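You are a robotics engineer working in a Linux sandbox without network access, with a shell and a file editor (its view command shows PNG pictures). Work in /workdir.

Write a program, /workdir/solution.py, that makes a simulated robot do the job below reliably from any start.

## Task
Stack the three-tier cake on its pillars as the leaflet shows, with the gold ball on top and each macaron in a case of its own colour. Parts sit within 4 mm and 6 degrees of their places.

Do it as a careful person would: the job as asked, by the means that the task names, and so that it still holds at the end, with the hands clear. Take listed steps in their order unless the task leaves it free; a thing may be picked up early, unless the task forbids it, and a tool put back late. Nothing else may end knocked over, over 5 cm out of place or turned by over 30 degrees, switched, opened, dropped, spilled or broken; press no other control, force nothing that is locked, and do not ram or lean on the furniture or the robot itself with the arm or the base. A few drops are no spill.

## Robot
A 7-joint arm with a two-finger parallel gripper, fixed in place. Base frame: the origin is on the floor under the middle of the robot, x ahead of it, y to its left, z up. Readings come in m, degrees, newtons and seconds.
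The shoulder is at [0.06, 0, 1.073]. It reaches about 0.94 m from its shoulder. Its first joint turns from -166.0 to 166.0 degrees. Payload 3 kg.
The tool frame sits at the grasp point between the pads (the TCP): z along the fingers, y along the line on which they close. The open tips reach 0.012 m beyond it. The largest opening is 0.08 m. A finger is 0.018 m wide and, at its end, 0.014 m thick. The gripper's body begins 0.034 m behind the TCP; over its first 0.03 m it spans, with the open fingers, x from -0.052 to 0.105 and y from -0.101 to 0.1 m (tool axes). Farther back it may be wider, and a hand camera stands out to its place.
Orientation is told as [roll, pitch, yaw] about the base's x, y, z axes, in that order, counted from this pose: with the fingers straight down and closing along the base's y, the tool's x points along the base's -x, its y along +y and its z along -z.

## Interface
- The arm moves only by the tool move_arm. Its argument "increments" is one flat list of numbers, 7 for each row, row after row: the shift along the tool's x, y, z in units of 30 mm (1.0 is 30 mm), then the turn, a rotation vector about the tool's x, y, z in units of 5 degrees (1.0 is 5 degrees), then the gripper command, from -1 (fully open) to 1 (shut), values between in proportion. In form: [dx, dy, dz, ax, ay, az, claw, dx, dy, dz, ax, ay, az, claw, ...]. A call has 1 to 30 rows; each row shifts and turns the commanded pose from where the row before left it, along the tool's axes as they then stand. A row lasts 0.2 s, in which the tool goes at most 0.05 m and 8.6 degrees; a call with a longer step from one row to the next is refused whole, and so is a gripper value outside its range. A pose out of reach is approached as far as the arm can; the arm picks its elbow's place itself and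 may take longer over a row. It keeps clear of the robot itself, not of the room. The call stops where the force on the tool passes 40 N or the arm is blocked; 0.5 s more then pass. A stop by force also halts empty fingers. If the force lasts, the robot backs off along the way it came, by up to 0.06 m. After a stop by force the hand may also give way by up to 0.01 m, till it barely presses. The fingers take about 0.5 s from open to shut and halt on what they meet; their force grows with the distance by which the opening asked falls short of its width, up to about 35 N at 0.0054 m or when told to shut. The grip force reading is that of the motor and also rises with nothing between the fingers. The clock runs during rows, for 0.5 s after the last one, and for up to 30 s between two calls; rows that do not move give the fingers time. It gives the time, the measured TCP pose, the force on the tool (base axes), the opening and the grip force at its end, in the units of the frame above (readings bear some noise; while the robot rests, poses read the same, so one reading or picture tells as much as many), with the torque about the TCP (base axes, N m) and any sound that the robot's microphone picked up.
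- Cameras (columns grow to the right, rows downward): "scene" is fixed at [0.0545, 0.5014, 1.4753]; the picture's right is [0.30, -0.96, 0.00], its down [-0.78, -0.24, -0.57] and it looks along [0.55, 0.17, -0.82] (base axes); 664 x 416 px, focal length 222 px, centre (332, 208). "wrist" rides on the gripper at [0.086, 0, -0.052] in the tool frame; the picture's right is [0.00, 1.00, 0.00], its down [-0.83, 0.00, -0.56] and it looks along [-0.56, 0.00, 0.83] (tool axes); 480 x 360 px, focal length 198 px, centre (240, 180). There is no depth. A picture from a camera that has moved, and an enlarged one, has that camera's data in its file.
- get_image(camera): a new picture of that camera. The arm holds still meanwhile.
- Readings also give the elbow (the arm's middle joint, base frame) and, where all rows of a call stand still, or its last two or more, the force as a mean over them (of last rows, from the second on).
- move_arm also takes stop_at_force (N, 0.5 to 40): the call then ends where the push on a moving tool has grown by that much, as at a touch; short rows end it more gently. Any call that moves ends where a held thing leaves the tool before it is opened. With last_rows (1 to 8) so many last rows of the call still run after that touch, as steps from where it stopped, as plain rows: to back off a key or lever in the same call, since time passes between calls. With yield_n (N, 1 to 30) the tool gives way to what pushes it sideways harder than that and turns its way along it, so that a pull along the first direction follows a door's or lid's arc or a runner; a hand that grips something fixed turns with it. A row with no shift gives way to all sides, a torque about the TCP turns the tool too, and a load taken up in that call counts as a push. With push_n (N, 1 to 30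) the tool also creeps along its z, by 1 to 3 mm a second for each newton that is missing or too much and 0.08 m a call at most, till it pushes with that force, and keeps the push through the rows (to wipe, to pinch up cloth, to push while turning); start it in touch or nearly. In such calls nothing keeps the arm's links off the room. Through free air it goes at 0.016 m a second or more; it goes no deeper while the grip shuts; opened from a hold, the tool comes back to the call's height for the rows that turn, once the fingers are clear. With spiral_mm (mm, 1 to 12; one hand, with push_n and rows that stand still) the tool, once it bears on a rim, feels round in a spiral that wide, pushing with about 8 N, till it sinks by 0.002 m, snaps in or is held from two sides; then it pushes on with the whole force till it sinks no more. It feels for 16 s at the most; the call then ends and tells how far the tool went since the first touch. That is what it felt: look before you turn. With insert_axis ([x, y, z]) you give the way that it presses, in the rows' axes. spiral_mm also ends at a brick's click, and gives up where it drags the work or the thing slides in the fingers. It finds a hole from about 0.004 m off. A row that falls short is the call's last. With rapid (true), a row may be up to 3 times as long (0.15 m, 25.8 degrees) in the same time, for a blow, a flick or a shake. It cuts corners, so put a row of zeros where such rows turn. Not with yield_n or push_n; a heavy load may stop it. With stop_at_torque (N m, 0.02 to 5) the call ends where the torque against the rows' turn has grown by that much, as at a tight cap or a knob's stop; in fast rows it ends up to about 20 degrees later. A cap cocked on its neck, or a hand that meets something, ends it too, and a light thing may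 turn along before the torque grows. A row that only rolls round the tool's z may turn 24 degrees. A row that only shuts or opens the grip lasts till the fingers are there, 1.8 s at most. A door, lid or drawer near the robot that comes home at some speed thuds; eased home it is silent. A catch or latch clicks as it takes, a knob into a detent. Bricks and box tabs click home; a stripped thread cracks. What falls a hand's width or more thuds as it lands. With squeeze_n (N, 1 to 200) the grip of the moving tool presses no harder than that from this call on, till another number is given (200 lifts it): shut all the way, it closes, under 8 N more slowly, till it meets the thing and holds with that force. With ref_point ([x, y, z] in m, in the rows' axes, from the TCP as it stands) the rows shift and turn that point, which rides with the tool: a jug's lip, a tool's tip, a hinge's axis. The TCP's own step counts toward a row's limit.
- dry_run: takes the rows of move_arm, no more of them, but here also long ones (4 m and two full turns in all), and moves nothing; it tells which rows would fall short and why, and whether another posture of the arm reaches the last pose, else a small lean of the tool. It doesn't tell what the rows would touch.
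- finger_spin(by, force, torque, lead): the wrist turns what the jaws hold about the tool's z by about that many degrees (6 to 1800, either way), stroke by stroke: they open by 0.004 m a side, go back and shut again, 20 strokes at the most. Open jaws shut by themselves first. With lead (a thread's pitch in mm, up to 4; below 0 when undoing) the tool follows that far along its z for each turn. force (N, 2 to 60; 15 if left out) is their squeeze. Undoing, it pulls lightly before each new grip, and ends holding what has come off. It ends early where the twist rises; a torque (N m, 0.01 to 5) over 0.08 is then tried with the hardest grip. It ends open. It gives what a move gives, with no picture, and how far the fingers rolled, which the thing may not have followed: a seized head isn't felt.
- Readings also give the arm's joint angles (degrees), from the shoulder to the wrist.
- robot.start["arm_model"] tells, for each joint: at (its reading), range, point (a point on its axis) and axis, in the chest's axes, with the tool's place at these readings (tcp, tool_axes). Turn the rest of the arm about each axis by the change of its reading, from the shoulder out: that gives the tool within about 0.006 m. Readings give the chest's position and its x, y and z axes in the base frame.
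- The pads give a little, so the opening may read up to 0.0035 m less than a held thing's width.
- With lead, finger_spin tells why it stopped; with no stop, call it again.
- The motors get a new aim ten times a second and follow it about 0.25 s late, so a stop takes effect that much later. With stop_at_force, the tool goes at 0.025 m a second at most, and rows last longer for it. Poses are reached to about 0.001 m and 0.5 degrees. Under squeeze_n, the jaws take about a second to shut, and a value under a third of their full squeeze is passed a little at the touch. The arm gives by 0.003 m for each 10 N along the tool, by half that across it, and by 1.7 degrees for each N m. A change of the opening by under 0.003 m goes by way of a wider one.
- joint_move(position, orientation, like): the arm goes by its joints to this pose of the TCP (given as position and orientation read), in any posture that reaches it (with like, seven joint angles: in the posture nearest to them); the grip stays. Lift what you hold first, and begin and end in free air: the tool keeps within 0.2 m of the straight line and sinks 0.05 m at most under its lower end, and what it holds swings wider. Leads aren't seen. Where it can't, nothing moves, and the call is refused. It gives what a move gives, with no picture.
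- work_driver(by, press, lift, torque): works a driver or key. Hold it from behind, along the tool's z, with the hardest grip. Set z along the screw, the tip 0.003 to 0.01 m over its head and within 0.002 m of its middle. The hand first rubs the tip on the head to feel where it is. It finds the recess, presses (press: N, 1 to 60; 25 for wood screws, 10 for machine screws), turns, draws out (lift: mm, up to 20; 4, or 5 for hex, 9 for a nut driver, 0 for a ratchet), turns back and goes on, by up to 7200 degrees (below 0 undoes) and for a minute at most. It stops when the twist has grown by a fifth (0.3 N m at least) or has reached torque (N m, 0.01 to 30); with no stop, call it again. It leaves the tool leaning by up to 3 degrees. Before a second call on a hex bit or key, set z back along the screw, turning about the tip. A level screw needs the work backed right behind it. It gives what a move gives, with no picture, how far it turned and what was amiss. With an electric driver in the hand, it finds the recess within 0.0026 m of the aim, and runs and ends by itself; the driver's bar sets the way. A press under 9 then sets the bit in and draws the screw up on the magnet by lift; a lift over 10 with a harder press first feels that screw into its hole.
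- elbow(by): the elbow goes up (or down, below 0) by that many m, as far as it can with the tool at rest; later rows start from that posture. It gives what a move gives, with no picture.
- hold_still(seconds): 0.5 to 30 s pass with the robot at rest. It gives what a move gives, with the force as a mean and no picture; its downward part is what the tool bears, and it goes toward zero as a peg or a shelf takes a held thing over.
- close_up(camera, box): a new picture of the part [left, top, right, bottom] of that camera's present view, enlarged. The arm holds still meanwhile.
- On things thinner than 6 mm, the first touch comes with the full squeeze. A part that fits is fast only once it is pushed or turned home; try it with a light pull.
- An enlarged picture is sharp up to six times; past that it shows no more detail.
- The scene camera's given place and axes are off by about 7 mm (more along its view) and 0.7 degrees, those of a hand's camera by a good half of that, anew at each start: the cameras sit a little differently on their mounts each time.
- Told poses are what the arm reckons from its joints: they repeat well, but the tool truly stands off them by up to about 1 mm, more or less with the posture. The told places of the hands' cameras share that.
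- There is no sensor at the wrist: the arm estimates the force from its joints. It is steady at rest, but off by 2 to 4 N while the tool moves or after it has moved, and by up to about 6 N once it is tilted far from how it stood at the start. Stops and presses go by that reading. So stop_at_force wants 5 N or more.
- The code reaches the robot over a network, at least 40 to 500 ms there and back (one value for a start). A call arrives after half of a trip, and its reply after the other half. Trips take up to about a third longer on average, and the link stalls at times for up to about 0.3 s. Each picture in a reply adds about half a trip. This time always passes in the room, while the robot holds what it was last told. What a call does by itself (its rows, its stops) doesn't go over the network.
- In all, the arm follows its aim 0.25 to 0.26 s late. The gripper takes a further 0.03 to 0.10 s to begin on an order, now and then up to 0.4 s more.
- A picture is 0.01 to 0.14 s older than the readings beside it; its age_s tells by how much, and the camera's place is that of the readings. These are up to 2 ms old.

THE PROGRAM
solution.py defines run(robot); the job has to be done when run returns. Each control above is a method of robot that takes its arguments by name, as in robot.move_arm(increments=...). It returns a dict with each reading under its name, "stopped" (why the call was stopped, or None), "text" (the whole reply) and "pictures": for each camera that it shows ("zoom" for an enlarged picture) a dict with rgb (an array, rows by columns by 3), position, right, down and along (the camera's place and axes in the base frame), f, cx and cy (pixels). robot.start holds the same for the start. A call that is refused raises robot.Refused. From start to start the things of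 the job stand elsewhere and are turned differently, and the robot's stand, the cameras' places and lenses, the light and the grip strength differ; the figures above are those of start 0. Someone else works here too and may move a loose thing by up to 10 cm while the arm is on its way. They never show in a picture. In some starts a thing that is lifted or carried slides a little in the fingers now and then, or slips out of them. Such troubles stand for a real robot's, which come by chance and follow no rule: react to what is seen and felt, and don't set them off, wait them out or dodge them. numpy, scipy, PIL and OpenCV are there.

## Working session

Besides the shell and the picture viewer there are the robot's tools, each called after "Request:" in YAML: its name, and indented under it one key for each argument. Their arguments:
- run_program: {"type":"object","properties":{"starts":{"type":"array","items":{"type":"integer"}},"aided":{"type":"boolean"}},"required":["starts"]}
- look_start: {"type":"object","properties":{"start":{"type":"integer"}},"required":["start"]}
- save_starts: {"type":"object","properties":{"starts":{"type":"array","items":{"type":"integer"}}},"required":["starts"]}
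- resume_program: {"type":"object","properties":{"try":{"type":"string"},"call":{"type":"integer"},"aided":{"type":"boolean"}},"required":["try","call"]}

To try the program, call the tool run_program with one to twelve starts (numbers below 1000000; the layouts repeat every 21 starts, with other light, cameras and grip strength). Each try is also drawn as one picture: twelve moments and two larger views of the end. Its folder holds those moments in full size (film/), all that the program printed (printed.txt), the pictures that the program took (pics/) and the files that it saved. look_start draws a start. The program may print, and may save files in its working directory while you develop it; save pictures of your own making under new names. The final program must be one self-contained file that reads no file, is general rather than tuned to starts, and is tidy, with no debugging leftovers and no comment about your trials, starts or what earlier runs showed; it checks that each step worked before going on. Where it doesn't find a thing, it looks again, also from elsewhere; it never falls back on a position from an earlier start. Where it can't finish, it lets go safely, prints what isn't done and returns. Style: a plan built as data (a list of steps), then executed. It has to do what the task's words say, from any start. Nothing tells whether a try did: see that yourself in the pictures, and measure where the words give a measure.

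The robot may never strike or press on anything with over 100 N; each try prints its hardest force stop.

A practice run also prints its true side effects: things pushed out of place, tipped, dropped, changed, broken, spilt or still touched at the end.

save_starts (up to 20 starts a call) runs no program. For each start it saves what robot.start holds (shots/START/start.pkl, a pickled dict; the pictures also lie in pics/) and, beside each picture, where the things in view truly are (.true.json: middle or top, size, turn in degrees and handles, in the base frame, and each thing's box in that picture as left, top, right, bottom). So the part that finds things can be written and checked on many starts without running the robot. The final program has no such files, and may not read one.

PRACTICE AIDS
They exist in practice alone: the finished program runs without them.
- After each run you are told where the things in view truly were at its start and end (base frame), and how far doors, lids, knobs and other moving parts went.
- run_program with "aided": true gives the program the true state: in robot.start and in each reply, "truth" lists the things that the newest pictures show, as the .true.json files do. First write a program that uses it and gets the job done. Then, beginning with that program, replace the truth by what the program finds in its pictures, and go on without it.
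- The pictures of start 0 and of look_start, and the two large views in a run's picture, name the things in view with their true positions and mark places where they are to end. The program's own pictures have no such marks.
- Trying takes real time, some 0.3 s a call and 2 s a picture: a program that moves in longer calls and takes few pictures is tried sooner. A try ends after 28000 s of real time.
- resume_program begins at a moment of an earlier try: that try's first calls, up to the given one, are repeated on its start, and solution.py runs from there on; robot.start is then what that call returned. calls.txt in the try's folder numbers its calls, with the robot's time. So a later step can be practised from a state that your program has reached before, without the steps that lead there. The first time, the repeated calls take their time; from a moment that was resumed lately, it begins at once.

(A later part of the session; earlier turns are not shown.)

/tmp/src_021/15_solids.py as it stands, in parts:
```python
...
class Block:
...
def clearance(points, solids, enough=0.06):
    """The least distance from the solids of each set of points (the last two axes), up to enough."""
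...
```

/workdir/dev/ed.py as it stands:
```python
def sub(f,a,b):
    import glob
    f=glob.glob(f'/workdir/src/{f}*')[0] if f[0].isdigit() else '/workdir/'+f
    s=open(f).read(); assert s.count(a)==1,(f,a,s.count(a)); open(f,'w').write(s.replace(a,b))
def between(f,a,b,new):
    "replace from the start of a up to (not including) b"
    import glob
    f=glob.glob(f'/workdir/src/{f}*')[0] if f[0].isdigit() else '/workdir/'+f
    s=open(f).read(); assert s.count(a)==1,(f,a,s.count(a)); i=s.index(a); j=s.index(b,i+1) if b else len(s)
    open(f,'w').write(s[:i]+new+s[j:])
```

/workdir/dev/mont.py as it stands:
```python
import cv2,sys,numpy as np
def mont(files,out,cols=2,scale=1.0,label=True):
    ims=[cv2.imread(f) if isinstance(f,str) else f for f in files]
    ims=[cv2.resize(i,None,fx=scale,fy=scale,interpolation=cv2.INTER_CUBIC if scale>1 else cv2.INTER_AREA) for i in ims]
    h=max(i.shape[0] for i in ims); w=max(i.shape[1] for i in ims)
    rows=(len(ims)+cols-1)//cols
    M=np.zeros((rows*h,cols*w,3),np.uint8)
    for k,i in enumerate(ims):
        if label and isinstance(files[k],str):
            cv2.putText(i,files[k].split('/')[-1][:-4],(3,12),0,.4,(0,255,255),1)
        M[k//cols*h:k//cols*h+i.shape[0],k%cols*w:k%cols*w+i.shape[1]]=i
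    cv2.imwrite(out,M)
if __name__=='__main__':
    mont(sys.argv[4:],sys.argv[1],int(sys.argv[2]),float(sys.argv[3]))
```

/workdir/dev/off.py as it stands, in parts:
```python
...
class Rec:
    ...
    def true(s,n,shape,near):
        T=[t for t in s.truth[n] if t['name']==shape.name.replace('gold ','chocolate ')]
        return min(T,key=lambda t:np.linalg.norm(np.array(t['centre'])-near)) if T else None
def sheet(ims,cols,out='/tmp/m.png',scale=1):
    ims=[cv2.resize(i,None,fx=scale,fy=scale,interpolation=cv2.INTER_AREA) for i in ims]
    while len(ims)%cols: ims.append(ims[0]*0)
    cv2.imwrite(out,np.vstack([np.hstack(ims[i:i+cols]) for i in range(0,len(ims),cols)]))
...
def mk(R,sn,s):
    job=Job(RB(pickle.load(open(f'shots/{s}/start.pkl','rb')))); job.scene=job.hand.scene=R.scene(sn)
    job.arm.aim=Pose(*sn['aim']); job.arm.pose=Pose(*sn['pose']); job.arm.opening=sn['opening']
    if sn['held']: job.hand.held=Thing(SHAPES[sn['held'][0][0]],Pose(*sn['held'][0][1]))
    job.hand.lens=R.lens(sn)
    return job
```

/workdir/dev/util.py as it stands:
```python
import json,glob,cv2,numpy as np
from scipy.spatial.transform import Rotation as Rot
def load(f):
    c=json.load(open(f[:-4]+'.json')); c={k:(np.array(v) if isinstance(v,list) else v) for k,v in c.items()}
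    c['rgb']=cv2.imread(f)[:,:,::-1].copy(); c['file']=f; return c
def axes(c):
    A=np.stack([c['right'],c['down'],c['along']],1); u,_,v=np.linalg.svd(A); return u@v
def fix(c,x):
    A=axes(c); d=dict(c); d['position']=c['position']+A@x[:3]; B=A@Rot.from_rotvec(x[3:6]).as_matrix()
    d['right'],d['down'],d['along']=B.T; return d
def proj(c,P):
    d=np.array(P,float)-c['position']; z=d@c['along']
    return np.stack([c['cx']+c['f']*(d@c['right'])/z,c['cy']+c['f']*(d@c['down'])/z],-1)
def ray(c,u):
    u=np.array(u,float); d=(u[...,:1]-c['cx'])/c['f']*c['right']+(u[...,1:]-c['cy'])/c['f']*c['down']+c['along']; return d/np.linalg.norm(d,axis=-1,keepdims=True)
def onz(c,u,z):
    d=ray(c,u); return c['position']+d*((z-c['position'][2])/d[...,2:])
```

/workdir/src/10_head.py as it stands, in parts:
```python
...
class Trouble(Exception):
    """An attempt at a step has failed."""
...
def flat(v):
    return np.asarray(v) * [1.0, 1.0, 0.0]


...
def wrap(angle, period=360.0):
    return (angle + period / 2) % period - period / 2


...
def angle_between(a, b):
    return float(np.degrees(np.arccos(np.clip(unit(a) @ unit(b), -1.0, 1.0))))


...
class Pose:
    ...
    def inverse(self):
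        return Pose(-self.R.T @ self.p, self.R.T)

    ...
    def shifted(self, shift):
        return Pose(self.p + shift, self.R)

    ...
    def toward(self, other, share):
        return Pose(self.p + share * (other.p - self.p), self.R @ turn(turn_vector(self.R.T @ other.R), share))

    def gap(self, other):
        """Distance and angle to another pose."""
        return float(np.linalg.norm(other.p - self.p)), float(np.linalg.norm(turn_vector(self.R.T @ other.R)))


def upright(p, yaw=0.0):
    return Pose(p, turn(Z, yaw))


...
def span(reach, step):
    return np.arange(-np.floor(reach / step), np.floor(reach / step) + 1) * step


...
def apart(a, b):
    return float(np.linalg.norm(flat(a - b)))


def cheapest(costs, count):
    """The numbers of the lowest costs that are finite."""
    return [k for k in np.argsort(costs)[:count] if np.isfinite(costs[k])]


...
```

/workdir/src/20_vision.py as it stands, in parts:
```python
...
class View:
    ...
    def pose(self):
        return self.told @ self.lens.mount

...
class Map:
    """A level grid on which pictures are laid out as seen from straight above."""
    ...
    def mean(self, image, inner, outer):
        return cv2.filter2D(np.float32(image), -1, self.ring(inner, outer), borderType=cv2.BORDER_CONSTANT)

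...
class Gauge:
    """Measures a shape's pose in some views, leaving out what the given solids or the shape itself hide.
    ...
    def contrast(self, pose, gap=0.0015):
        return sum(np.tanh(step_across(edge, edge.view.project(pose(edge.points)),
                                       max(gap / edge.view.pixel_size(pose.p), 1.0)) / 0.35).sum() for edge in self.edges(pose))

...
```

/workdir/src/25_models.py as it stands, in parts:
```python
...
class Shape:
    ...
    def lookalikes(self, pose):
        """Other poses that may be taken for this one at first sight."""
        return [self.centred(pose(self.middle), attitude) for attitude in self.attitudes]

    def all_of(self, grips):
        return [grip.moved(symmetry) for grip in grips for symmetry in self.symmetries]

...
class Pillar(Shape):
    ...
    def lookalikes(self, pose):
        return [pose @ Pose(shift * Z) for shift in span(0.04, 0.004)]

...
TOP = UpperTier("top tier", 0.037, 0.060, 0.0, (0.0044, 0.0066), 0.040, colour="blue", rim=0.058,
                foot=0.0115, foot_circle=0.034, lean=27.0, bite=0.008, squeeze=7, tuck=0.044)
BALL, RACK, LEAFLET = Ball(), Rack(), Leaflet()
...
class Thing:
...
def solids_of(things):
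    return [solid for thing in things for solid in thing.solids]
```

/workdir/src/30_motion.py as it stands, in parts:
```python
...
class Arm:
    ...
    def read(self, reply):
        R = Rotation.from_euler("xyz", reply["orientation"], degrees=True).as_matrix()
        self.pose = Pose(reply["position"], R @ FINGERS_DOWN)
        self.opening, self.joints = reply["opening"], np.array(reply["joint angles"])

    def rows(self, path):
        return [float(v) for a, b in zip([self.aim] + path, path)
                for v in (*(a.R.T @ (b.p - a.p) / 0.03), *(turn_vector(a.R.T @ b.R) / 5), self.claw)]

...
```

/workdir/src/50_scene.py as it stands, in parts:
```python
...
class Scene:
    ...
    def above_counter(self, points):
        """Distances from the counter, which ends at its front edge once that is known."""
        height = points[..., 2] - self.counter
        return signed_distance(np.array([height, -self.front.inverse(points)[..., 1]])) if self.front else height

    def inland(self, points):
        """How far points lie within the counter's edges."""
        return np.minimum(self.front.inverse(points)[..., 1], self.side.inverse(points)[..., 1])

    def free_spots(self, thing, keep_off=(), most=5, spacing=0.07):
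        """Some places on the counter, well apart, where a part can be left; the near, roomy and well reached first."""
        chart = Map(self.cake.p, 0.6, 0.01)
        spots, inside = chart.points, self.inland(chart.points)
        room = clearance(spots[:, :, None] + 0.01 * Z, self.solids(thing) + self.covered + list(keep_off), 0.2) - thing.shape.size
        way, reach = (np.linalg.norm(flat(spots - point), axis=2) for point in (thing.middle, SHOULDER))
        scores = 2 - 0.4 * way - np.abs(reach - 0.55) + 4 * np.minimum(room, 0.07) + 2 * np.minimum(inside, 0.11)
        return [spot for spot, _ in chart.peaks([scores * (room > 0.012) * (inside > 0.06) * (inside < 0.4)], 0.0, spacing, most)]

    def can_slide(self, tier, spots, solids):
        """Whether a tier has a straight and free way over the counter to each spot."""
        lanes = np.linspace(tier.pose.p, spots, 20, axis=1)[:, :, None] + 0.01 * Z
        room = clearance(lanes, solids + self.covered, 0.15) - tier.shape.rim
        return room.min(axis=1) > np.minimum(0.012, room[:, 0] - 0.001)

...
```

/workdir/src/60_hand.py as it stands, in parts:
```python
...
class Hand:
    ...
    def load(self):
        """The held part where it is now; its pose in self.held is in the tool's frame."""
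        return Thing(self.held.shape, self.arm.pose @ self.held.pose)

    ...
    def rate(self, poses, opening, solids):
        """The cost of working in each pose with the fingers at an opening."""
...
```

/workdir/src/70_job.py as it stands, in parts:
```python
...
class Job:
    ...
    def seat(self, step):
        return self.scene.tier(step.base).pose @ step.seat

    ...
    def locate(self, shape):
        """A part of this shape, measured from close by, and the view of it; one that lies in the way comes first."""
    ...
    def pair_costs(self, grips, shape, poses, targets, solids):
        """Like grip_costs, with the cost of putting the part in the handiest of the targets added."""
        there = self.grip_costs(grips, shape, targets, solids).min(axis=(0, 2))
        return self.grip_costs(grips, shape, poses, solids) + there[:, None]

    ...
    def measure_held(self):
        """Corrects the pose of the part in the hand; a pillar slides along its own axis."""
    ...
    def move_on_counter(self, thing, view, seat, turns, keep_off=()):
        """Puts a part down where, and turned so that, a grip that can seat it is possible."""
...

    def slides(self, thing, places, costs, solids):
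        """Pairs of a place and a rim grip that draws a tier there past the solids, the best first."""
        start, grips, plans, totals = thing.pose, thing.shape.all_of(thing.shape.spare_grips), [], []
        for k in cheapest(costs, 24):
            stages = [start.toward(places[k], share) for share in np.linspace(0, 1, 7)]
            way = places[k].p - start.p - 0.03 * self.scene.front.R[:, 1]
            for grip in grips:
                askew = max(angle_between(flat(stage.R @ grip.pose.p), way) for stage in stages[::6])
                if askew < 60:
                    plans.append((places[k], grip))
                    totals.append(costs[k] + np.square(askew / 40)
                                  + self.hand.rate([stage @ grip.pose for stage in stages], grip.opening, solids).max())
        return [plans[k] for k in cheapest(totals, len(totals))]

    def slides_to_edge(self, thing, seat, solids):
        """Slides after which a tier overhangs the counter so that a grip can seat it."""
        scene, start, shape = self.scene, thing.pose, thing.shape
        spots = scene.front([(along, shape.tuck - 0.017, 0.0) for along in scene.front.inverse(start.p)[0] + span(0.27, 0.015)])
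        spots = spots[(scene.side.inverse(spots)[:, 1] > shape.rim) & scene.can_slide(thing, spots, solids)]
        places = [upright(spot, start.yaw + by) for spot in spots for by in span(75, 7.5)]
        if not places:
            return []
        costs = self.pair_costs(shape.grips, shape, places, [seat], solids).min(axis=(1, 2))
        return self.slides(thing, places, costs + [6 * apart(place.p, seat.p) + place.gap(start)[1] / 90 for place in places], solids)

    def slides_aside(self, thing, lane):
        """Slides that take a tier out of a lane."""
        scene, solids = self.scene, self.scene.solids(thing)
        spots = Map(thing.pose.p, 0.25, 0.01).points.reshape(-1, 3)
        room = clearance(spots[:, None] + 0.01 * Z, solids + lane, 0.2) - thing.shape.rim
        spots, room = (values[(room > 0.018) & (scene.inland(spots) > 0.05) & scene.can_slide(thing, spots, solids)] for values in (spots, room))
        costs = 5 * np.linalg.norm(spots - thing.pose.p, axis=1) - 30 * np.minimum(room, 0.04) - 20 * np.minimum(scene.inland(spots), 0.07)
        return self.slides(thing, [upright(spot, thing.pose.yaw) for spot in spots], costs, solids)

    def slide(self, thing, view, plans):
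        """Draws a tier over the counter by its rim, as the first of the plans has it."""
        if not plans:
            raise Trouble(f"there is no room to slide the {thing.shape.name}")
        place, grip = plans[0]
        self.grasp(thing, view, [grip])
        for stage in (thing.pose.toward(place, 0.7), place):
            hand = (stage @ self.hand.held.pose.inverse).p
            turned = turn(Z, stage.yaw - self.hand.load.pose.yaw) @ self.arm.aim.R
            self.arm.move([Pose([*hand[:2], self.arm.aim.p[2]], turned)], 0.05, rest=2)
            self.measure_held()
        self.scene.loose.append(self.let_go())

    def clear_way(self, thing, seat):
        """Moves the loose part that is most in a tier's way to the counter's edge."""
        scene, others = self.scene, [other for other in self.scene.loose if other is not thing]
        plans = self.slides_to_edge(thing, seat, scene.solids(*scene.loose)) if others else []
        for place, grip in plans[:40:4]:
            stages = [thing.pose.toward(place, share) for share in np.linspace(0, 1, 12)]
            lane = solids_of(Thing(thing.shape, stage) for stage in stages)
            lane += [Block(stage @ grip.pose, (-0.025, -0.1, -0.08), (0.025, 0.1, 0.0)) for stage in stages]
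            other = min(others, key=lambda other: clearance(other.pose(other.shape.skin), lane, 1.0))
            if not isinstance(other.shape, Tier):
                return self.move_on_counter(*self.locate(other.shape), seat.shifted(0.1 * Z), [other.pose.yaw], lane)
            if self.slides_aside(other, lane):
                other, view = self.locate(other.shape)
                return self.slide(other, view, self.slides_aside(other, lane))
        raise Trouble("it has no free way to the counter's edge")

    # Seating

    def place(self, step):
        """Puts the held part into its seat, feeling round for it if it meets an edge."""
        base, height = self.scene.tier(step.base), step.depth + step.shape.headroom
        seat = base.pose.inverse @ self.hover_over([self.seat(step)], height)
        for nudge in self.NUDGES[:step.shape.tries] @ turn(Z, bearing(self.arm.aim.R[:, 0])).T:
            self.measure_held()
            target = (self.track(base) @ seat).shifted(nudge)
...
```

View /tmp/m.png

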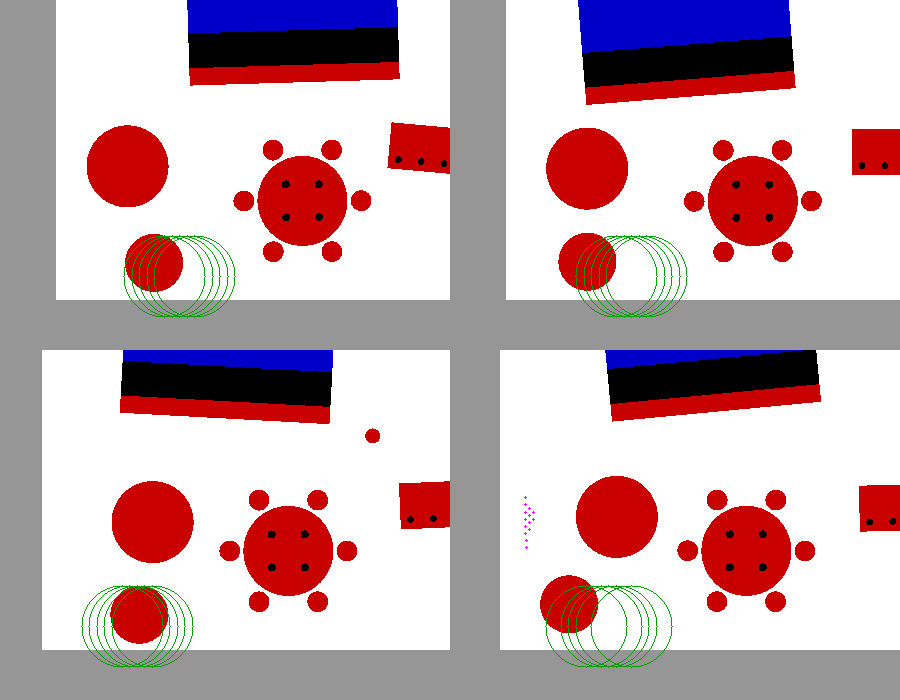

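```bash
cd /workdir; python3 - <<'E'
exec(open('/workdir/dev/ed.py').read())
between('70','    def slides(self, thing, places, costs, solids):','    def slide(self, thing, view, plans):','''    def slides(self, thing, places, costs, solids):
        """Pairs of a place and the best rim grip that draws a tier there past the solids, the best first."""
        start, grips, plans, totals = thing.pose, thing.shape.all_of(thing.shape.spare_grips), [], []
        for k in cheapest(costs, 40):
            stages = [start.toward(places[k], share) for share in np.linspace(0, 1, 7)]
            way = places[k].p - start.p - 0.03 * self.scene.front.R[:, 1]
            askew = [max(angle_between(flat(stage.R @ grip.pose.p), way) for stage in stages[::6]) for grip in grips]
            efforts = [np.square(angle / 40) + self.hand.rate([stage @ grip.pose for stage in stages], grip.opening, solids).max()
                       if angle < 60 else np.inf for grip, angle in zip(grips, askew)]
            plans.append((places[k], grips[np.argmin(efforts)]))
            totals.append(costs[k] + min(efforts))
        return [plans[k] for k in cheapest(totals, len(totals))]

    def slides_to_edge(self, thing, seat, solids):
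        """Slides after which a tier overhangs the counter so that a grip can seat it."""
        scene, start, shape, turns = self.scene, thing.pose, thing.shape, span(75, 7.5)
        spots = scene.front([(along, shape.tuck - 0.017, 0.0) for along in scene.front.inverse(start.p)[0] + span(0.27, 0.015)])
        spots = spots[(scene.side.inverse(spots)[:, 1] > shape.rim) & scene.can_slide(thing, spots, solids)]
        places = [upright(spot, start.yaw + by) for spot in spots for by in turns]
        if not places:
            return []
        costs = self.pair_costs(shape.grips, shape, places, [seat], solids).min(axis=(1, 2))
        costs = (costs + [6 * apart(place.p, seat.p) + place.gap(start)[1] / 90 for place in places]).reshape(len(spots), -1)
        costs[costs > np.sort(costs, axis=1)[:, 2:3]] = np.inf
        return self.slides(thing, places, costs.ravel(), solids)

    def slides_aside(self, thing, lane, margin):
        """Slides that take a tier out of a lane."""
        scene, solids = self.scene, self.scene.solids(thing)
        spots = Map(thing.pose.p, 0.25, 0.01).points.reshape(-1, 3)
        room = clearance(spots[:, None] + 0.02 * Z, solids + lane, 0.2) - thing.shape.rim
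        fit = (room > margin) & (scene.inland(spots) > 0.038) & scene.can_slide(thing, spots, solids)
        costs = 5 * np.linalg.norm(spots - thing.pose.p, axis=1) - 30 * np.minimum(room, 0.04) - 20 * np.minimum(scene.inland(spots), 0.07)
        return self.slides(thing, [upright(spot, thing.pose.yaw) for spot in spots[fit]], costs[fit], solids)

''')
between('70','    def clear_way(self, thing, seat):','    # Seating','''    def clear_way(self, thing, seat):
        """Moves the loose part that is most in a tier's way to the counter's edge."""
        scene, others = self.scene, [other for other in self.scene.loose if other is not thing]
        plans = self.slides_to_edge(thing, seat, scene.solids(*scene.loose)) if others else []
        for margin, (place, grip) in itertools.product((0.022, 0.012), plans[::2]):
            stages = [thing.pose.toward(place, share) for share in np.linspace(0, 1, 12)]
            lane = solids_of(Thing(thing.shape, stage) for stage in stages)
            lane += [Block(stage @ grip.pose, (-0.025, -0.1, -0.09), (0.025, 0.1, -0.03)) for stage in stages]
            other = min(others, key=lambda other: clearance(other.pose(other.shape.skin), lane, 1.0))
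            if not isinstance(other.shape, Tier):
                return self.move_on_counter(*self.locate(other.shape), seat.shifted(0.1 * Z), [other.pose.yaw], lane)
            if self.slides_aside(other, lane, margin):
                other, view = self.locate(other.shape)
                return self.slide(other, view, self.slides_aside(other, lane, margin))
        raise Trouble("it has no free way to the counter's edge")

''')
sub('50','def free_spots(self, thing, keep_off=(), most=5, spacing=0.07):','def free_spots(self, thing, keep_off=()):')
sub('50','0.0, spacing, most)]','0.0, 0.07, 5)]')
E
grep -n "def cheapest" -A6 src/*.py; OMP_NUM_THREADS=1 python3 dev/t_plan.py | grep -v "gold ball"
```

```text
src/10_head.py:165:def cheapest(costs, count):
src/10_head.py-166-    """The numbers of the lowest costs that are finite."""
src/10_head.py-167-    return [k for k in np.argsort(costs)[:count] if np.isfinite(costs[k])]
src/10_head.py-168-
src/10_head.py-169-
src/10_head.py-170-CAMERA = Pose([0.086, 0.0, -0.052], np.array([[0, 1, 0], [-0.8274, 0, -0.5616], [-0.5616, 0, 0.8274]]).T)
src/10_head.py-171-
0 edges front -199 -45.0 side -493 (2)
   mid [-346.  268.] top [-293.   75.] | top drag -12 to [-166.   47.] turn 0 (1) | mid drag -93 to [-406.   46.] turn -38 (18) grips 2 q [  91.  -83.   94. -117.] [7s]
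      top tier | top drag -147 to [-226.   27.] turn 0 (40) grips 6 q [124. -83.  91.  83.] [4s]
1 edges front -198 -45.2 side -494 (2)
   mid [-256.  277.] top [-370.  110.] | top drag -21 to [-158.   40.] turn 0 (1) | mid drag -121 to [-316.   47.] turn 8 (18) grips 2 q [ 101.  -83.   93. -111.] [12s]
      top tier grips 4 q [ 135. -101.   90.   91.] [0s]
2 edges front -199 -44.8 side -492 (2)
   mid [-315.  253.] top [-286.   68.] | top drag -75 to [-229.   40.] turn 0 (6) | mid drag -127 to [-390.   47.] turn 15 (12) grips 4 q [ 70. -79.  98.  54.] [6s]
      top tier grips 2 q [122. -96.  89.  81.] [0s]
3 edges front -199 -45.0 side -493 (2)
   mid [-296.  257.] top [-322.   72.] | top drag -29 to [-216.   50.] turn 0 (10) | mid drag -137 to [-431.   46.] turn 15 (12) grips 2 q [115. -79.  93.  77.] [7s]
      top tier | top drag -141 to [-291.   27.] turn -8 (40) grips 6 q [144. -97.  91. -82.] [3s]
4 edges front -199 -45.1 side -495 (2)
   mid [-343.  278.] top [-373.   95.] | mid drag -34 to [-208.   47.] turn 8 (11) grips 2 q [135. -89.  90. -89.] [1s]
      top tier | top drag -108 to [-343.   27.] turn 8 (40) grips 2 q [111. -77.  94.  75.] [3s]
5 edges front -199 -44.9 side -493 (2)
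   mid [-327.  264.] top [-326.   77.] | top drag -22 to [-164.   42.] turn 0 (1) | mid drag -93 to [-327.   46.] turn 0 (18) grips 2 q [100. -77.  95.  69.] [6s]
      top tier | top drag -134 to [-194.   27.] turn 8 (40) grips 6 q [122. -75.  92.  82.] [4s]
6 edges front -199 -45.1 side -494 (2)
   mid [-267.  267.] top [-363.   92.] | top drag -18 to [-186.   43.] turn 0 (1) | mid drag -121 to [-357.   46.] turn 8 (15) grips 2 q [ 116.  -86.   91. -103.] [10s]
      top tier grips 2 q [ 152. -120.   99.  -76.] [0s]
7 edges front -199 -44.9 side -496 (2)
   mid [-316.  284.] top [-294.   99.] | top drag -29 to [-202.   63.] turn 0 (7) | mid drag -120 to [-376.   47.] turn 8 (15) grips 2 q [ 113.  -86.   91. -104.] [7s]
      top tier | top drag -142 to [-262.   27.] turn 22 (39) grips 4 q [127. -83.  91.  85.] [4s]
8 edges front -198 -44.8 side -492 (2)
   mid [-337.  278.] top [-290.  104.] | top drag -24 to [-184.   68.] turn 0 (6) | mid drag -102 to [-352.   47.] turn 8 (15) grips 2 q [  92.  -75.   97. -115.] [6s]
      top tier | top drag -137 to [-244.   27.] turn 0 (40) grips 6 q [112. -72.  95.  75.] [4s]
9 edges front -199 -45.0 side -494 (2)
   mid [-307.  280.] top [-258.   64.] | top drag -124 to [-464.   43.] turn 0 (8) | mid drag -98 to [-292.   46.] turn 0 (21) grips 4 q [108. -91.  90.  72.] [8s]
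      top tier grips 2 q [  82. -100.   84.   59.] [0s]
```

```bash
cd /workdir; python3 - <<'E'
exec(open('/workdir/dev/ed.py').read())
sub('50','''"""Distances from the counter, which ends at its front edge once that is known."""''','''"""Distances from the counter, which ends a little before its front edge once that is known."""''')
sub('50','-self.front.inverse(points)[..., 1]])) if self.front','-self.front.inverse(points)[..., 1] - 0.004])) if self.front')
E
OMP_NUM_THREADS=1 python3 dev/t_plan.py | grep -v "gold ball\|edges"; cat dev/balldata.py; cat src/20_vision.py | sed -n '/^class Gauge/,$p'
```

```text
   mid [-346.  268.] top [-293.   75.] | top drag -12 to [-166.   47.] turn 0 (1) | mid drag -93 to [-376.   46.] turn -22 (18) grips 2 q [ 113.  -98.   88. -105.] [7s]
      top tier | top drag -147 to [-226.   27.] turn 0 (40) grips 6 q [124. -83.  91.  83.] [3s]
   mid [-256.  277.] top [-370.  110.] | top drag -111 to [-448.   46.] turn 0 (3) | mid drag -121 to [-271.   46.] turn 8 (23) grips 2 q [ 110.  -84.   92. -106.] [13s]
      top tier | top drag 1 to [-253.   27.] turn 8 (40) grips 6 q [116. -87.  91.  78.] [4s]
   mid [-315.  253.] top [-286.   68.] | top drag -30 to [-222.   61.] turn 0 (9) | mid drag -127 to [-390.   47.] turn 15 (12) grips 4 q [ 70. -79.  98.  54.] [8s]
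      top tier | top drag -120 to [-252.   27.] turn 0 (40) grips 6 q [106. -79.  94.  72.] [4s]
   mid [-296.  257.] top [-322.   72.] | top drag -29 to [-216.   50.] turn 0 (10) | mid drag -137 to [-431.   46.] turn 22 (12) grips 2 q [121. -86.  91.  81.] [7s]
      top tier | top drag -141 to [-291.   27.] turn -8 (40) grips 6 q [144. -97.  91. -82.] [3s]
   mid [-343.  278.] top [-373.   95.] | mid drag -34 to [-208.   47.] turn 8 (13) grips 2 q [135. -89.  90. -89.] [1s]
      top tier | top drag -108 to [-358.   27.] turn 15 (40) grips 2 q [115. -83.  92.  77.] [4s]
   mid [-327.  264.] top [-326.   77.] | top drag -22 to [-192.   70.] turn 0 (13) | mid drag -93 to [-357.   46.] turn 0 (12) grips 2 q [ 93. -77.  96.  65.] [7s]
      top tier | top drag -134 to [-252.   27.] turn 0 (40) grips 4 q [119. -81.  92.  79.] [4s]
   mid [-267.  267.] top [-363.   92.] | top drag -18 to [-186.   43.] turn 0 (1) | mid drag -121 to [-357.   46.] turn 8 (15) grips 2 q [ 116.  -86.   91. -103.] [10s]
      top tier | top drag -130 to [-231.   27.] turn -8 (40) grips 4 q [ 144. -105.   92.   98.] [4s]
   mid [-316.  284.] top [-294.   99.] | top drag -29 to [-202.   63.] turn 0 (7) | mid drag -120 to [-376.   47.] turn 8 (15) grips 2 q [ 113.  -86.   91. -104.] [6s]
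      top tier | top drag -119 to [-262.   27.] turn -22 (40) grips 6 q [137. -99.  90.  92.] [3s]
   mid [-337.  278.] top [-290.  104.] | top drag -92 to [-198.   40.] turn 0 (13) | mid drag -102 to [-367.   47.] turn 15 (12) grips 2 q [  97.  -81.   94. -113.] [7s]
      top tier | top drag -137 to [-243.   27.] turn 8 (40) grips 6 q [118. -79.  92.  79.] [4s]
   mid [-307.  280.] top [-258.   64.] | top drag -124 to [-464.   43.] turn 0 (8) | mid drag -98 to [-292.   46.] turn 0 (21) grips 4 q [108. -91.  90.  72.] [9s]
      top tier | top drag 11 to [-344.   27.] turn -8 (38) grips 6 q [102. -94.  88.  69.] [4s]
exec(open('/workdir/dev/off.py').read())
def ball_data(dirs):
    out=[]
    for d in dirs:
        try: R=Rec(d)
        except Exception: continue
        for it in R.items:
            if it['name']=='measure_held' and 'after' in it and it['after']['held'][0][0]=='gold ball':
                sn=it['after']; guess=Pose(*sn['pose'])@Pose(*it['before']['held'][0][1]); pose=Pose(*sn['pose'])@Pose(*sn['held'][0][1])
                out.append(dict(d=d,view=R.view(sn['pic'],sn),guess=guess,old=pose,t=R.true(sn['pic'],BALL,guess(BALL.middle)),sn=sn,R=R))
    return out
DIRS=sorted(glob.glob('runs/01[78]_*')+glob.glob('runs/02[1-9]_*'))
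class Gauge:
    """Measures a shape's pose in some views, leaving out what the given solids or the shape itself hide.

    Changes of pose are shifts (mm) and turns (degrees) along a frame's axes, about a pivot on the shape.
    """

    def __init__(self, shape, views, solids=(), frame=np.eye(3), pivot=None):
        self.shape, self.views, self.solids, self.frame = shape, views, list(solids), frame
        self.pivot = shape.middle if pivot is None else pivot

    def changed(self, pose, change):
        return pose.turned(turn(self.frame @ change[3:]), pose(self.pivot)).shifted(self.frame @ change[:3] / 1e3)

    def edges(self, pose):
        solids, edges = self.solids + self.shape.solids(pose), []
        for edge in (edge for view in self.views for edge in self.shape.edges(view, pose) if len(edge.points)):
            points = pose(edge.points)
            edges.append(edge.where(edge.view.shows(edge.view.project(points)) & ~hidden(points, edge.view.pose.p, solids)))
        return [edge for edge in edges if len(edge.points)]

    def contrast(self, pose, gap=0.0015):
        return sum(np.tanh(step_across(edge, edge.view.project(pose(edge.points)),
                                       max(gap / edge.view.pixel_size(pose.p), 1.0)) / 0.35).sum() for edge in self.edges(pose))

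    def placings(self, pose, points, changes):
        """Where points of the shape come to lie after each of many changes."""
        turns = Rotation.from_rotvec(np.radians(changes[:, 3:] @ self.frame.T)).as_matrix()
        pivot = pose(self.pivot)
        return (pose(points) - pivot) @ turns.transpose(0, 2, 1) + (pivot + changes[:, :3] @ self.frame.T / 1e3)[:, None]

    def best(self, guess, changes, gap):
        """The change at which the edges meet the most contrast."""
        score = np.zeros(len(changes))
        for edge in self.edges(guess):
            edge = edge.where(slice(None, None, 2))
            pixels = edge.view.project(self.placings(guess, edge.points, changes))
            steps = step_across(edge, pixels, max(gap / edge.view.pixel_size(guess(self.shape.middle)), 1.0))
            score += np.sum(np.tanh(steps / 0.35) * edge.view.shows(pixels), axis=1)
        return changes[score.argmax()]

    def search(self, guess, ranges, gap):
        return self.best(guess, np.array(list(itertools.product(*ranges)), float), gap)

    def hunt(self, guess, spread, gaps=(0.003, 0.002, 0.0012), trials=2000):
        """The pose near a guess that ever finer random trials lead to."""
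        for k, gap in enumerate(gaps):
            changes = np.vstack([np.zeros(6), np.random.default_rng(k).normal(size=(trials, 6)) * spread / 2 ** k])
            guess = self.changed(guess, self.best(guess, changes, gap))
        return guess

    def fit(self, guess, spread, reaches=(0.003, 0.0015, 0.0008), start=np.zeros(6)):
        """The pose that fits best and the share of its edges found; spread is the doubt in the guess."""
        spread, change = np.array(spread, float), np.array(start, float)
        free = spread > 0

        def pose_of(values):
            change[free] = values
            return self.changed(guess, change)

        pose = pose_of(change[free])
        for reach in reaches:
            traces = [(edge, trace(edge, pose, reach)) for edge in self.edges(pose)]
            if sum(len(edge.points) for edge, _ in traces) < 20:
                return pose, 0.0
            near = 1e3 * max(0.25 * reach, 0.5 * min(size for _, (_, _, size) in traces))

            def residuals(values):
                d = misses(pose_of(values), traces) / near
                return np.concatenate([0.6 * np.sign(d) * np.sqrt(np.log1p(d * d)), values / spread[free]])

            pose = pose_of(least_squares(residuals, change[free], max_nfev=12).x)
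        met = [(weights > 0.15) & (np.abs(misses(pose, [(edge, (found, 1.0, size))])) < max(1e3 * size, 0.7))
               for edge, (found, weights, size) in traces]
        return pose, float(np.concatenate(met).mean())
```

```bash
cd /workdir; cat > dev/t_held.py <<'E'
exec(open('/workdir/dev/off.py').read())
import multiprocessing as mp
np.set_printoptions(precision=1)
def one(d):
    R=Rec(d); rows=[]; s=int(d.split('start')[1])%21; job=None
    for it in R.items:
        if it['name']=='measure_held' and 'after' in it and 'tier' not in it['before']['held'][0][0]:
            sn=it['before']; job=mk(R,sn,s if s<10 else 0); v=R.view(it['after']['pic'],sn); job.hand.close_up=lambda *a:v
            sh=job.hand.held.shape; pt=.036*Z if sh is BALL else sh.middle
            g=job.hand.load.pose; t=R.true(it['after']['pic'],sh,g(pt))
            if t is None or np.linalg.norm(g(pt)-t['centre'])>.03: continue
            old=Pose(*sn['pose'])@Pose(*it['after']['held'][0][1]); t0=time.process_time(); job.measure_held(); new=job.hand.load.pose
            rows.append((sh.name.split()[-1],d,it['after']['pic'],(old(pt)-t['centre'])*1e3,(new(pt)-t['centre'])*1e3,old.lean-t['tilt'],new.lean-t['tilt'],time.process_time()-t0))
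    return rows
with mp.Pool(2) as p: rows=sum(p.map(one,sorted(glob.glob(sys.argv[1]))),[])
for k in ('macaron','pillar','ball'):
    r=[x for x in rows if x[0]==k]
    print(k,len(r),'old',np.sqrt(np.mean([x[3]**2 for x in r],0)),'new',np.sqrt(np.mean([x[4]**2 for x in r],0)),'cpu',np.mean([x[7] for x in r]))
    for x in r:
        if np.linalg.norm(x[4])>2.8 or np.linalg.norm(x[3]-x[4])>1.2: print('  ',x[1][5:],x[2],x[3],x[4],f'{wrap(x[5],180):.1f} {wrap(x[6],180):.1f}')
E
OMP_NUM_THREADS=1 python3 dev/t_held.py 'runs/021_*'
```

```text
macaron 78 old [0.8 0.6 0.8] new [0.8 0.6 0.8] cpu 0.16066178741025638
pillar 124 old [1.1 0.9 0.8] new [1.  0.9 0.8] cpu 0.2073893440241935
   021_start0 136 [-1.5  1.6  0.6] [-0.4  0.1  0.3] 4.2 0.7
   021_start1 149 [ 2.9 -1.   0.8] [0.2 0.1 0.4] 5.9 0.4
   021_start1 150 [0.8 2.6 1.6] [0.8 2.6 1.6] -5.4 -5.4
   021_start1 152 [1.  3.1 1.1] [1.  3.1 1.1] -5.7 -5.7
   021_start1 156 [1.6 2.7 0.8] [1.6 2.7 0.8] -5.5 -5.5
   021_start1 160 [1.6 3.  1.1] [1.6 3.  1.1] -6.5 -6.5
   021_start1 162 [0.9 2.5 1.2] [0.9 2.5 1.2] -5.2 -5.2
   021_start23 164 [ 2.4  1.1 -0.2] [ 1.2  0.9 -0.3] 3.0 0.7
   021_start23 168 [3.1 1.1 0.2] [3.1 1.1 0.2] -4.0 -4.0
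   021_start23 170 [3.1 0.8 0.3] [3.1 0.8 0.3] -5.6 -5.6
   021_start4 84 [-0.4  0.   3.3] [-0.4  0.   3.3] 1.2 1.2
ball 43 old [2.2 2.5 1.6] new [2.4 2.7 1.1] cpu 0.19929244720930248
   021_start0 185 [0.4 0.9 1. ] [2.3 2.6 1. ] 0.2 1.7
   021_start1 180 [-0.7  1.   0.4] [0.1 0.4 1.3] 1.3 2.1
   021_start1 181 [ 0.5  1.8 -0.3] [-0.4  0.7  0.6] 0.6 0.7
   021_start1 193 [1.2 2.2 0.7] [1.4 2.4 0.5] -6.0 -3.8
   021_start1 195 [1.7 3.5 0.8] [0.8 2.6 0.7] -7.3 -2.1
   021_start1 197 [2.8 3.5 0.1] [ 3.3  4.1 -0.1] -12.7 -10.3
   021_start1 199 [ 2.6  4.3 -0.2] [ 3.   4.8 -0.4] -15.5 -12.5
   021_start1 201 [ 3.7  5.4 -0.9] [ 4.1  5.9 -1.1] -18.1 -14.9
   021_start1 203 [ 2.   3.9 -1.2] [ 5.6  7.8 -1.9] -14.3 -24.0
   021_start1 205 [ 0.9  2.7 -0.7] [0.4 1.8 0.2] -7.2 -0.5
   021_start1 207 [-0.2  1.2  0.1] [0.5 2.1 0.8] -1.0 0.5
   021_start23 209 [ 1.3  0.4 -1.4] [ 0.4 -0.  -0.7] -1.0 -1.5
   021_start23 210 [ 1.4  2.6 -3.1] [ 1.   0.4 -0.6] -4.5 -1.1
   021_start23 214 [ 2.1  3.5 -3.7] [ 1.2  2.  -2.2] -5.6 -4.4
   021_start23 215 [ 1.5  4.8 -4.6] [ 0.8  3.2 -3.3] -8.2 -7.6
   021_start23 219 [ 1.2  3.4 -3.1] [ 0.5  2.  -2. ] -5.2 -4.9
   021_start23 220 [ 1.5  3.8 -3.9] [ 0.8  2.3 -2.7] -8.5 -8.1
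   021_start23 224 [ 2.4  1.6 -0.8] [0.8 0.8 0.4] 2.3 2.2
   021_start23 225 [ 2.3  1.6 -0.9] [0.5 0.9 0.3] 2.1 1.9
   021_start23 229 [ 2.9  2.8 -0.9] [1.7 1.1 0.8] -1.1 2.2
   021_start23 230 [ 2.7  3.2 -1.8] [1.8 1.  0.2] -2.1 2.1
   021_start23 234 [ 1.5  0.9 -2.6] [ 1.1  0.5 -0.7] -0.6 -0.1
   021_start5 169 [ 1.3  1.2 -0. ] [ 0.6 -0.   1. ] 0.2 0.3
   021_start5 170 [1.9 0.9 1. ] [ 0.9 -0.4  2.1] 1.2 0.9
   021_start5 175 [2.5 0.5 0.5] [3.3 1.4 0.4] -0.9 -2.3
   021_start8 186 [ 1.7  1.6 -1. ] [ 1.1 -0.3  0.2] 0.1 0.8
   021_start8 191 [ 1.4  0.1 -1.4] [ 1.1  0.1 -0.2] 2.7 0.5
   021_start8 194 [2.9 2.1 0.8] [1.5 0.8 0.9] -5.9 0.2
   021_start8 200 [2.9 2.5 0.4] [3.2 2.8 0.5] -9.1 -9.1
   021_start8 202 [ 4.7  4.1 -0.2] [ 6.2  5.9 -0.2] -19.2 -19.3
   021_start8 204 [ 6.5  6.  -1.9] [ 7.9  7.5 -1.8] -26.4 -26.3
```

```bash
cd /workdir; awk '/p14[5-9]\]|p15[0-9]\]|p16[0-6]\]/' runs/021_start1/log.txt | cut -c1-190
```

```text
[596 p145] inspect 0.98 off seat [0.9 0.7 0.1] err [-0.3  1.4  0.1] tilt 0.1/0 (0.2)
[596 p145] == short pillar 4 into the middle tier 0
[600 p147] remeasure short pillar True [0.98, 0.98] err [-0.8  1.7 -1.3] tilt 1.7/0 (0.1)
[600 p147] choose_grips 6 [725.  326.2 820.7] r 0.74 q [26.  2. 53. 50.] lean 2 (0.1)
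[604 p148] remeasure short pillar True [0.98, 0.98] err [-0.   1.3  0.2] tilt 0.2/0 (0.1)
[611 p149] measure_held [0.86, 0.95] open 13.6 g20.8 in hand [-3.3  0.5 30. ] axis [ 5.7 -0.4] err [ 2.9 -1.   0.8] tilt 5.9/0 (0.1)
[614 p150] measure_held [0.95, 0.79] open 13.6 g20.8 in hand [-3.4  1.  29.3] axis [ 5.9 -0.2] err [0.8 2.6 1.6] tilt 0.6/6 (0.1)
[615 p151] track 0.87 moved [ 0.1 -0.1  0.4] 0.1 (0.2)
[618 p151]    stopped: stopped in row 6: the force on the tool changed by as much as was asked; the commanded pose now lies on the ro [-0.9, -1.0, 0.5]
[618 p151] lower False off [ 1.4  0.1 48.1] hand [362.6 440.3 990.4] r 0.53 q [55.  1. 58. 10.] lean 6 (0.0)
[620 p152] measure_held [0.95, 0.88] open 13.6 g21.1 in hand [-3.7  1.2 29.4] axis [ 6.3 -0.1] err [1.  3.1 1.1] tilt 0.3/6 (0.1)
[621 p153] track 0.87 moved [-0.  -0.2  0.4] 0.2 (0.2)
[624 p153]    stopped: stopped in row 6: the force on the tool changed by as much as was asked; the commanded pose now lies on the ro [-0.9, -0.2, 0.9]
[624 p153] lower False off [-0.  -0.3 48. ] hand [359.9 438.2 990.4] r 0.53 q [55.  2. 59. 10.] lean 7 (0.0)
[626 p154] measure_held [0.96, 0.91] open 13.6 g20.9 in hand [-3.4  1.  29.7] axis [ 5.6 -0. ] err [0.7 2.6 0.4] tilt 0.9/7 (0.1)
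[627 p155] track 0.89 moved [-0.1  0.   0.3] 0.3 (0.1)
[630 p155]    stopped: stopped in row 6: the force on the tool changed by as much as was asked; the commanded pose now lies on the ro [-0.5, -0.7, 1.4]
[630 p155] lower False off [ 0.   0.9 47.3] hand [362.7 442.8 989.9] r 0.54 q [55.  1. 58. 10.] lean 6 (0.0)
[632 p156] measure_held [0.92, 0.8] open 13.6 g20.7 in hand [-3.6  0.7 29.4] axis [ 6.1 -0.1] err [1.6 2.7 0.8] tilt 0.5/6 (0.1)
[633 p157] track 0.86 moved [0.2 0.  0.4] 0.3 (0.1)
[636 p157]    stopped: stopped in row 7: the force on the tool changed by as much as was asked; the commanded pose now lies on the ro [-1.4, 0.2, -0.4]
[636 p157] lower False off [ 0.7  0.2 48.1] hand [363.1 439.  990.5] r 0.53 q [55.  1. 58. 10.] lean 6 (0.0)
[638 p158] measure_held [0.95, 0.94] open 13.6 g20.7 in hand [-3.3  0.9 29.5] axis [ 5.4 -0.1] err [1.  2.4 0.9] tilt 1.3/7 (0.1)
[639 p159] track 0.89 moved [0.1 0.1 0.5] 0.3 (0.2)
[642 p159]    stopped: stopped in row 6: the force on the tool changed by as much as was asked; the commanded pose now lies on the ro [-1.8, -0.6, 0.1]
[642 p159] lower False off [ 0.1  0.9 47.7] hand [360.3 442.4 990.2] r 0.53 q [55.  2. 57. 10.] lean 6 (0.0)
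[644 p160] measure_held [0.92, 0.8] open 13.6 g20.8 in hand [-3.2  1.2 29.3] axis [ 5.2 -0.2] err [1.6 3.  1.1] tilt 0.5/7 (0.1)
[645 p161] track 0.89 moved [0.2 0.3 0.5] 0.2 (0.1)
[648 p161]    stopped: stopped in row 6: the force on the tool changed by as much as was asked; the commanded pose now lies on the ro [-3.3, 0.1, 0.6]
[648 p161] lower False off [ 0.4  0.  48.2] hand [358.6 437.7 990.5] r 0.53 q [56.  1. 57. 11.] lean 5 (0.0)
[650 p162] measure_held [0.95, 0.84] open 13.6 g20.9 in hand [-3.1  1.1 29.6] axis [ 4.8 -0.1] err [0.9 2.5 1.2] tilt 0.8/6 (0.1)
[651 p163] track 0.89 moved [-0.2 -0.1  0.4] 0.2 (0.2)
[656 p163] lower True off [-0.2 -0.5 -0.1] hand [363.7 442.2 942.4] r 0.54 q [55.  1. 50. 10.] lean 5 (0.0)
[661 p163] let_go [0.361, 0.44, 0.912] t0 (0.0)
[665 p165] inspect 0.97 off seat [0.1 0.9 0.7] err [-0.9  0.9  0.8] tilt 0.3/0 (0.3)
[665 p165] == top tier onto the short pillars 0
```

```bash
cd /workdir; cat > /tmp/st.py <<'E'
exec(open('/workdir/dev/off.py').read())
np.set_printoptions(precision=1)
for d in sorted(glob.glob('runs/02[01]_*')+glob.glob('runs/01[78]_*')):
    R=Rec(d)
    for it in R.items:
        if it['name'] in('inspect','check') and 'ball' in str(it['args'][0]):
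            sn=it['before']; sc=R.scene(sn); n0=sn['pic']+1; n1=it['after']['pic'] if 'after' in it else n0+2
            tops=[t for t in sc.built if t.shape is TOP]
            if not tops: continue
            seat=tops[0].pose@TOP.socket_floors[0]; out=[]
            for n in range(n0+1,n1+1):
                V=[R.view(k,sn,.08) for k in range(n0,n+1)]; G=Gauge(BALL,V,sc.solids())
                p,s=G.fit(seat,(3,3,3,3,3,2)); rv=max(BALL.lookalikes(p),key=G.contrast)
                out.append(f'sup {s:.2f} off {(p(BALL.middle)-seat(BALL.middle))*1e3} gain {(G.contrast(rv)-G.contrast(p))/len(V):.1f} lean {rv.lean:.0f}')
            t=R.true(n1,BALL,seat.p)
            print(d[5:],n0,n1,t and t['tilt'],t and (t['centre']-seat(.036*Z))*1e3,*out)
E
OMP_NUM_THREADS=1 python3 /tmp/st.py
```

```text
017_start4 173 175 0 [-1.6 -1.3  0.2] sup 0.97 off [-0.2 -0.2  0.7] gain 28.1 lean 100 sup 0.99 off [ 0.  -0.1  0.8] gain 17.3 lean 100
017_start4 182 183 69 [ 12.4 -14.3  12.2] sup 0.99 off [ 1.8  0.6 -0.2] gain 19.2 lean 76
021_start0 187 188 0 [-0.5 -0.4  0.5] sup 0.86 off [0.  0.6 1.3] gain 26.1 lean 130
021_start1 209 210 2 [ 1.1 -0.2  0.1] sup 0.95 off [1.1 1.9 1.3] gain 13.8 lean 100
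021_start23 239 240 0 [-2.2  0.2  0.1] sup 0.91 off [-0.4  0.4  0.7] gain 25.8 lean 100
021_start5 177 179 0 [-2.7 -0.3 -0.5] sup 0.95 off [-1.3  0.3  0.7] gain 27.9 lean 100 sup 0.95 off [-1.8 -0.4  0.3] gain 19.0 lean 100
021_start8 206 207 73 [-13.6 -14.6  13.3] sup 0.85 off [ 0.6 -0.6 -0.3] gain 30.4 lean 100
```

```bash
cd /workdir; cat > /tmp/v.py <<'E'
exec(open('/workdir/dev/off.py').read())
ims=[]
for d,ns in (('017_start4',(173,174,182,183)),('021_start8',(206,207)),('021_start0',(187,188)),('021_start5',(177,178)),('021_start23',(239,240))):
    R=Rec('runs/'+d)
    for n in ns: ims.append(cv2.imread(R.files[n]))
sheet(ims,4,scale=.6)
E
python3 /tmp/v.py; sed -n '/^def step_across/,/^class Gauge/p;/^class View/,/^class Map/p' src/20_vision.py
```

```text
class View:
    def __init__(self, picture, lens, opening=None):
        left, _, right = np.linalg.svd(np.column_stack([picture[k] for k in ("right", "down", "along")]))
        self.told, self.lens, self.opening = Pose(picture["position"], left @ right), lens, opening
        self.f, self.centre = picture["f"], np.array([picture["cx"], picture["cy"]]) - 0.5
        self.rgb = np.asarray(picture["rgb"], np.float32)
        self.size = np.array(self.rgb.shape[1::-1])
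        self.channels = {}

    @property
    def pose(self):
        return self.told @ self.lens.mount

    @property
    def tool(self):
        return self.told @ CAMERA.inverse

    def project(self, points):
        local = self.pose.inverse(points)
        return self.centre + self.f * local[..., :2] / np.maximum(local[..., 2:], 1e-3)

    def ray(self, pixels):
        xy = (np.asarray(pixels) - self.centre) / self.f
        return unit(np.concatenate([xy, np.ones_like(xy[..., :1])], axis=-1) @ self.pose.R.T)

    def pixel_size(self, point):
        return max(float(self.pose.inverse(point)[2]), 0.01) / self.f

    def channel(self, name):
        if name not in self.channels:
            self.channels[name] = self.work_out(name).astype(np.float32)
        return self.channels[name]

    def work_out(self, name):
        if name == "free":
            return self.clear_of_hand()
        colour = self.rgb / self.lens.white
        r, g, b = np.moveaxis(colour / (colour.sum(axis=2, keepdims=True) + 0.15), 2, 0)
        if name == "light":
            return np.log(colour.mean(axis=2) + 0.12)
        if name == "warm":
            return (colour[..., 0] - colour[..., 2]) / 2
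        if name == "colour":
            return np.dstack([self.channel("light"), 3 * (r - g), 3 * (g - b)])
        u, v = r - (g + b) / 2, 0.866 * (g - b)
        if name == "white":
            return np.clip(4 * self.channel("light") + 0.4, 0, 1) * np.exp(-(np.hypot(u, v) / 0.08) ** 4)
        hue, fullness, spread = TINTS[name]
        off = wrap(np.degrees(np.arctan2(v, u)) - hue) / spread
        share = np.hypot(u, v) / fullness
        return np.minimum(share, 1.0) * np.exp(-off ** 4 - (share / 2.8) ** 8)

    def standing_out(self, width, slim):
        """How much bars or patches of a width in pixels differ from what lies on both sides of them."""
        colour, contrasts = cv2.GaussianBlur(self.channel("colour"), (0, 0), width / 7), []
        for way in circle(0.8 * width, 0.0, 16)[:8]:
            a, b = (colour - slid_image(colour, side * way, cv2.BORDER_REPLICATE) for side in (-1, 1))
            contrasts.append(np.sqrt(np.maximum(np.sum(a * b, axis=2), 0)))
        return np.tanh(np.sort(contrasts, axis=0)[-1 if slim else 2] / 0.25)

    def clear_of_hand(self):
        mask = np.ones(self.rgb.shape[:2], np.uint8)
        if self.opening is not None:
            pieces = [[(x, side * (self.opening / 2 + y), z) for x in (-0.011, 0.011) for z, inner, outer in pair
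                       for y in (inner + 0.0005, outer + 0.0015)]
                      for pair in zip(FINGER_PROFILE, FINGER_PROFILE[1:]) for side in (-1, 1)]
            pieces.append(list(itertools.product((-0.02, 0.021), (-0.1, 0.1), (-0.033, -0.06))))
            for piece in pieces:
                cv2.fillConvexPoly(mask, cv2.convexHull(np.int32(self.project(self.tool(piece)))), 0)
        return mask

    def sample(self, name, pixels, border=cv2.BORDER_REPLICATE):
        grid = np.float32(pixels).reshape(len(pixels), -1, 2)
        values = cv2.remap(self.channel(name), grid, None, cv2.INTER_LINEAR, borderMode=border)
        return values.reshape(pixels.shape[:-1] + values.shape[2:])

    def shows(self, pixels):
        return self.sample("free", pixels, cv2.BORDER_CONSTANT) > 0.99


class Map:
def step_across(edge, pixels, gap):
    """How strongly the picture changes across an edge, for any number of placings of it."""
    before, after = (edge.view.sample(edge.channel, pixels + side * gap * edge.normals) for side in (-1, 1))
    return np.linalg.norm(before - after, axis=-1) if edge.channel == "colour" else before - after


def trace(edge, pose, reach):
    """Looks across an edge for where the picture has it: the pixels found and their weights."""
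    view, size = edge.view, edge.view.pixel_size(pose(edge.points).mean(axis=0))
    pixels = view.project(pose(edge.points))
    span = max(reach / size, 2.5)
    ticks = np.arange(-int(2 * span) - 6, int(2 * span) + 7) / 2
    lines = pixels[:, None] + ticks[:, None] * edge.normals[:, None]
    along = (edge.normals[:, ::-1] * [1, -1])[:, None]
    profile = sum(view.sample(edge.channel, lines + k * along) for k in (-2, -1, 0, 1, 2)) / 5
    slope = -2 * gaussian_filter1d(profile, 2.4, axis=1, order=1, mode="nearest")
    slope = np.linalg.norm(slope, axis=2) if edge.channel == "colour" else slope
    peaked = (slope >= np.roll(slope, 1, axis=1)) & (slope >= np.roll(slope, -1, axis=1)) & (np.abs(ticks) <= span)
    worth = np.sqrt(np.maximum(slope, 0)) * np.exp(-0.5 * (ticks / span) ** 2) * peaked
    best, rows = np.clip(worth.argmax(axis=1), 1, len(ticks) - 2), np.arange(len(pixels))
    a, b, c = (slope[rows, best + k] for k in (-1, 0, 1))
    offsets = ticks[best] + np.clip(0.25 * (a - c) / np.minimum(a - 2 * b + c, -1e-9), -0.25, 0.25)
    found = pixels + offsets[:, None] * edge.normals
    weights = np.clip((b - 0.004) / 0.03, 0, 1) * (worth.max(axis=1) > 0) * view.shows(found)
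    return found, weights, size


def misses(pose, traces):
    """Weighted distances, in millimetres, between a model's edges and those traced."""
    return np.concatenate([1e3 * size * np.sqrt(weights)
                           * np.sum((edge.view.project(pose(edge.points)) - found) * edge.normals, axis=1)
                           for edge, (found, weights, size) in traces])


class Gauge:
```

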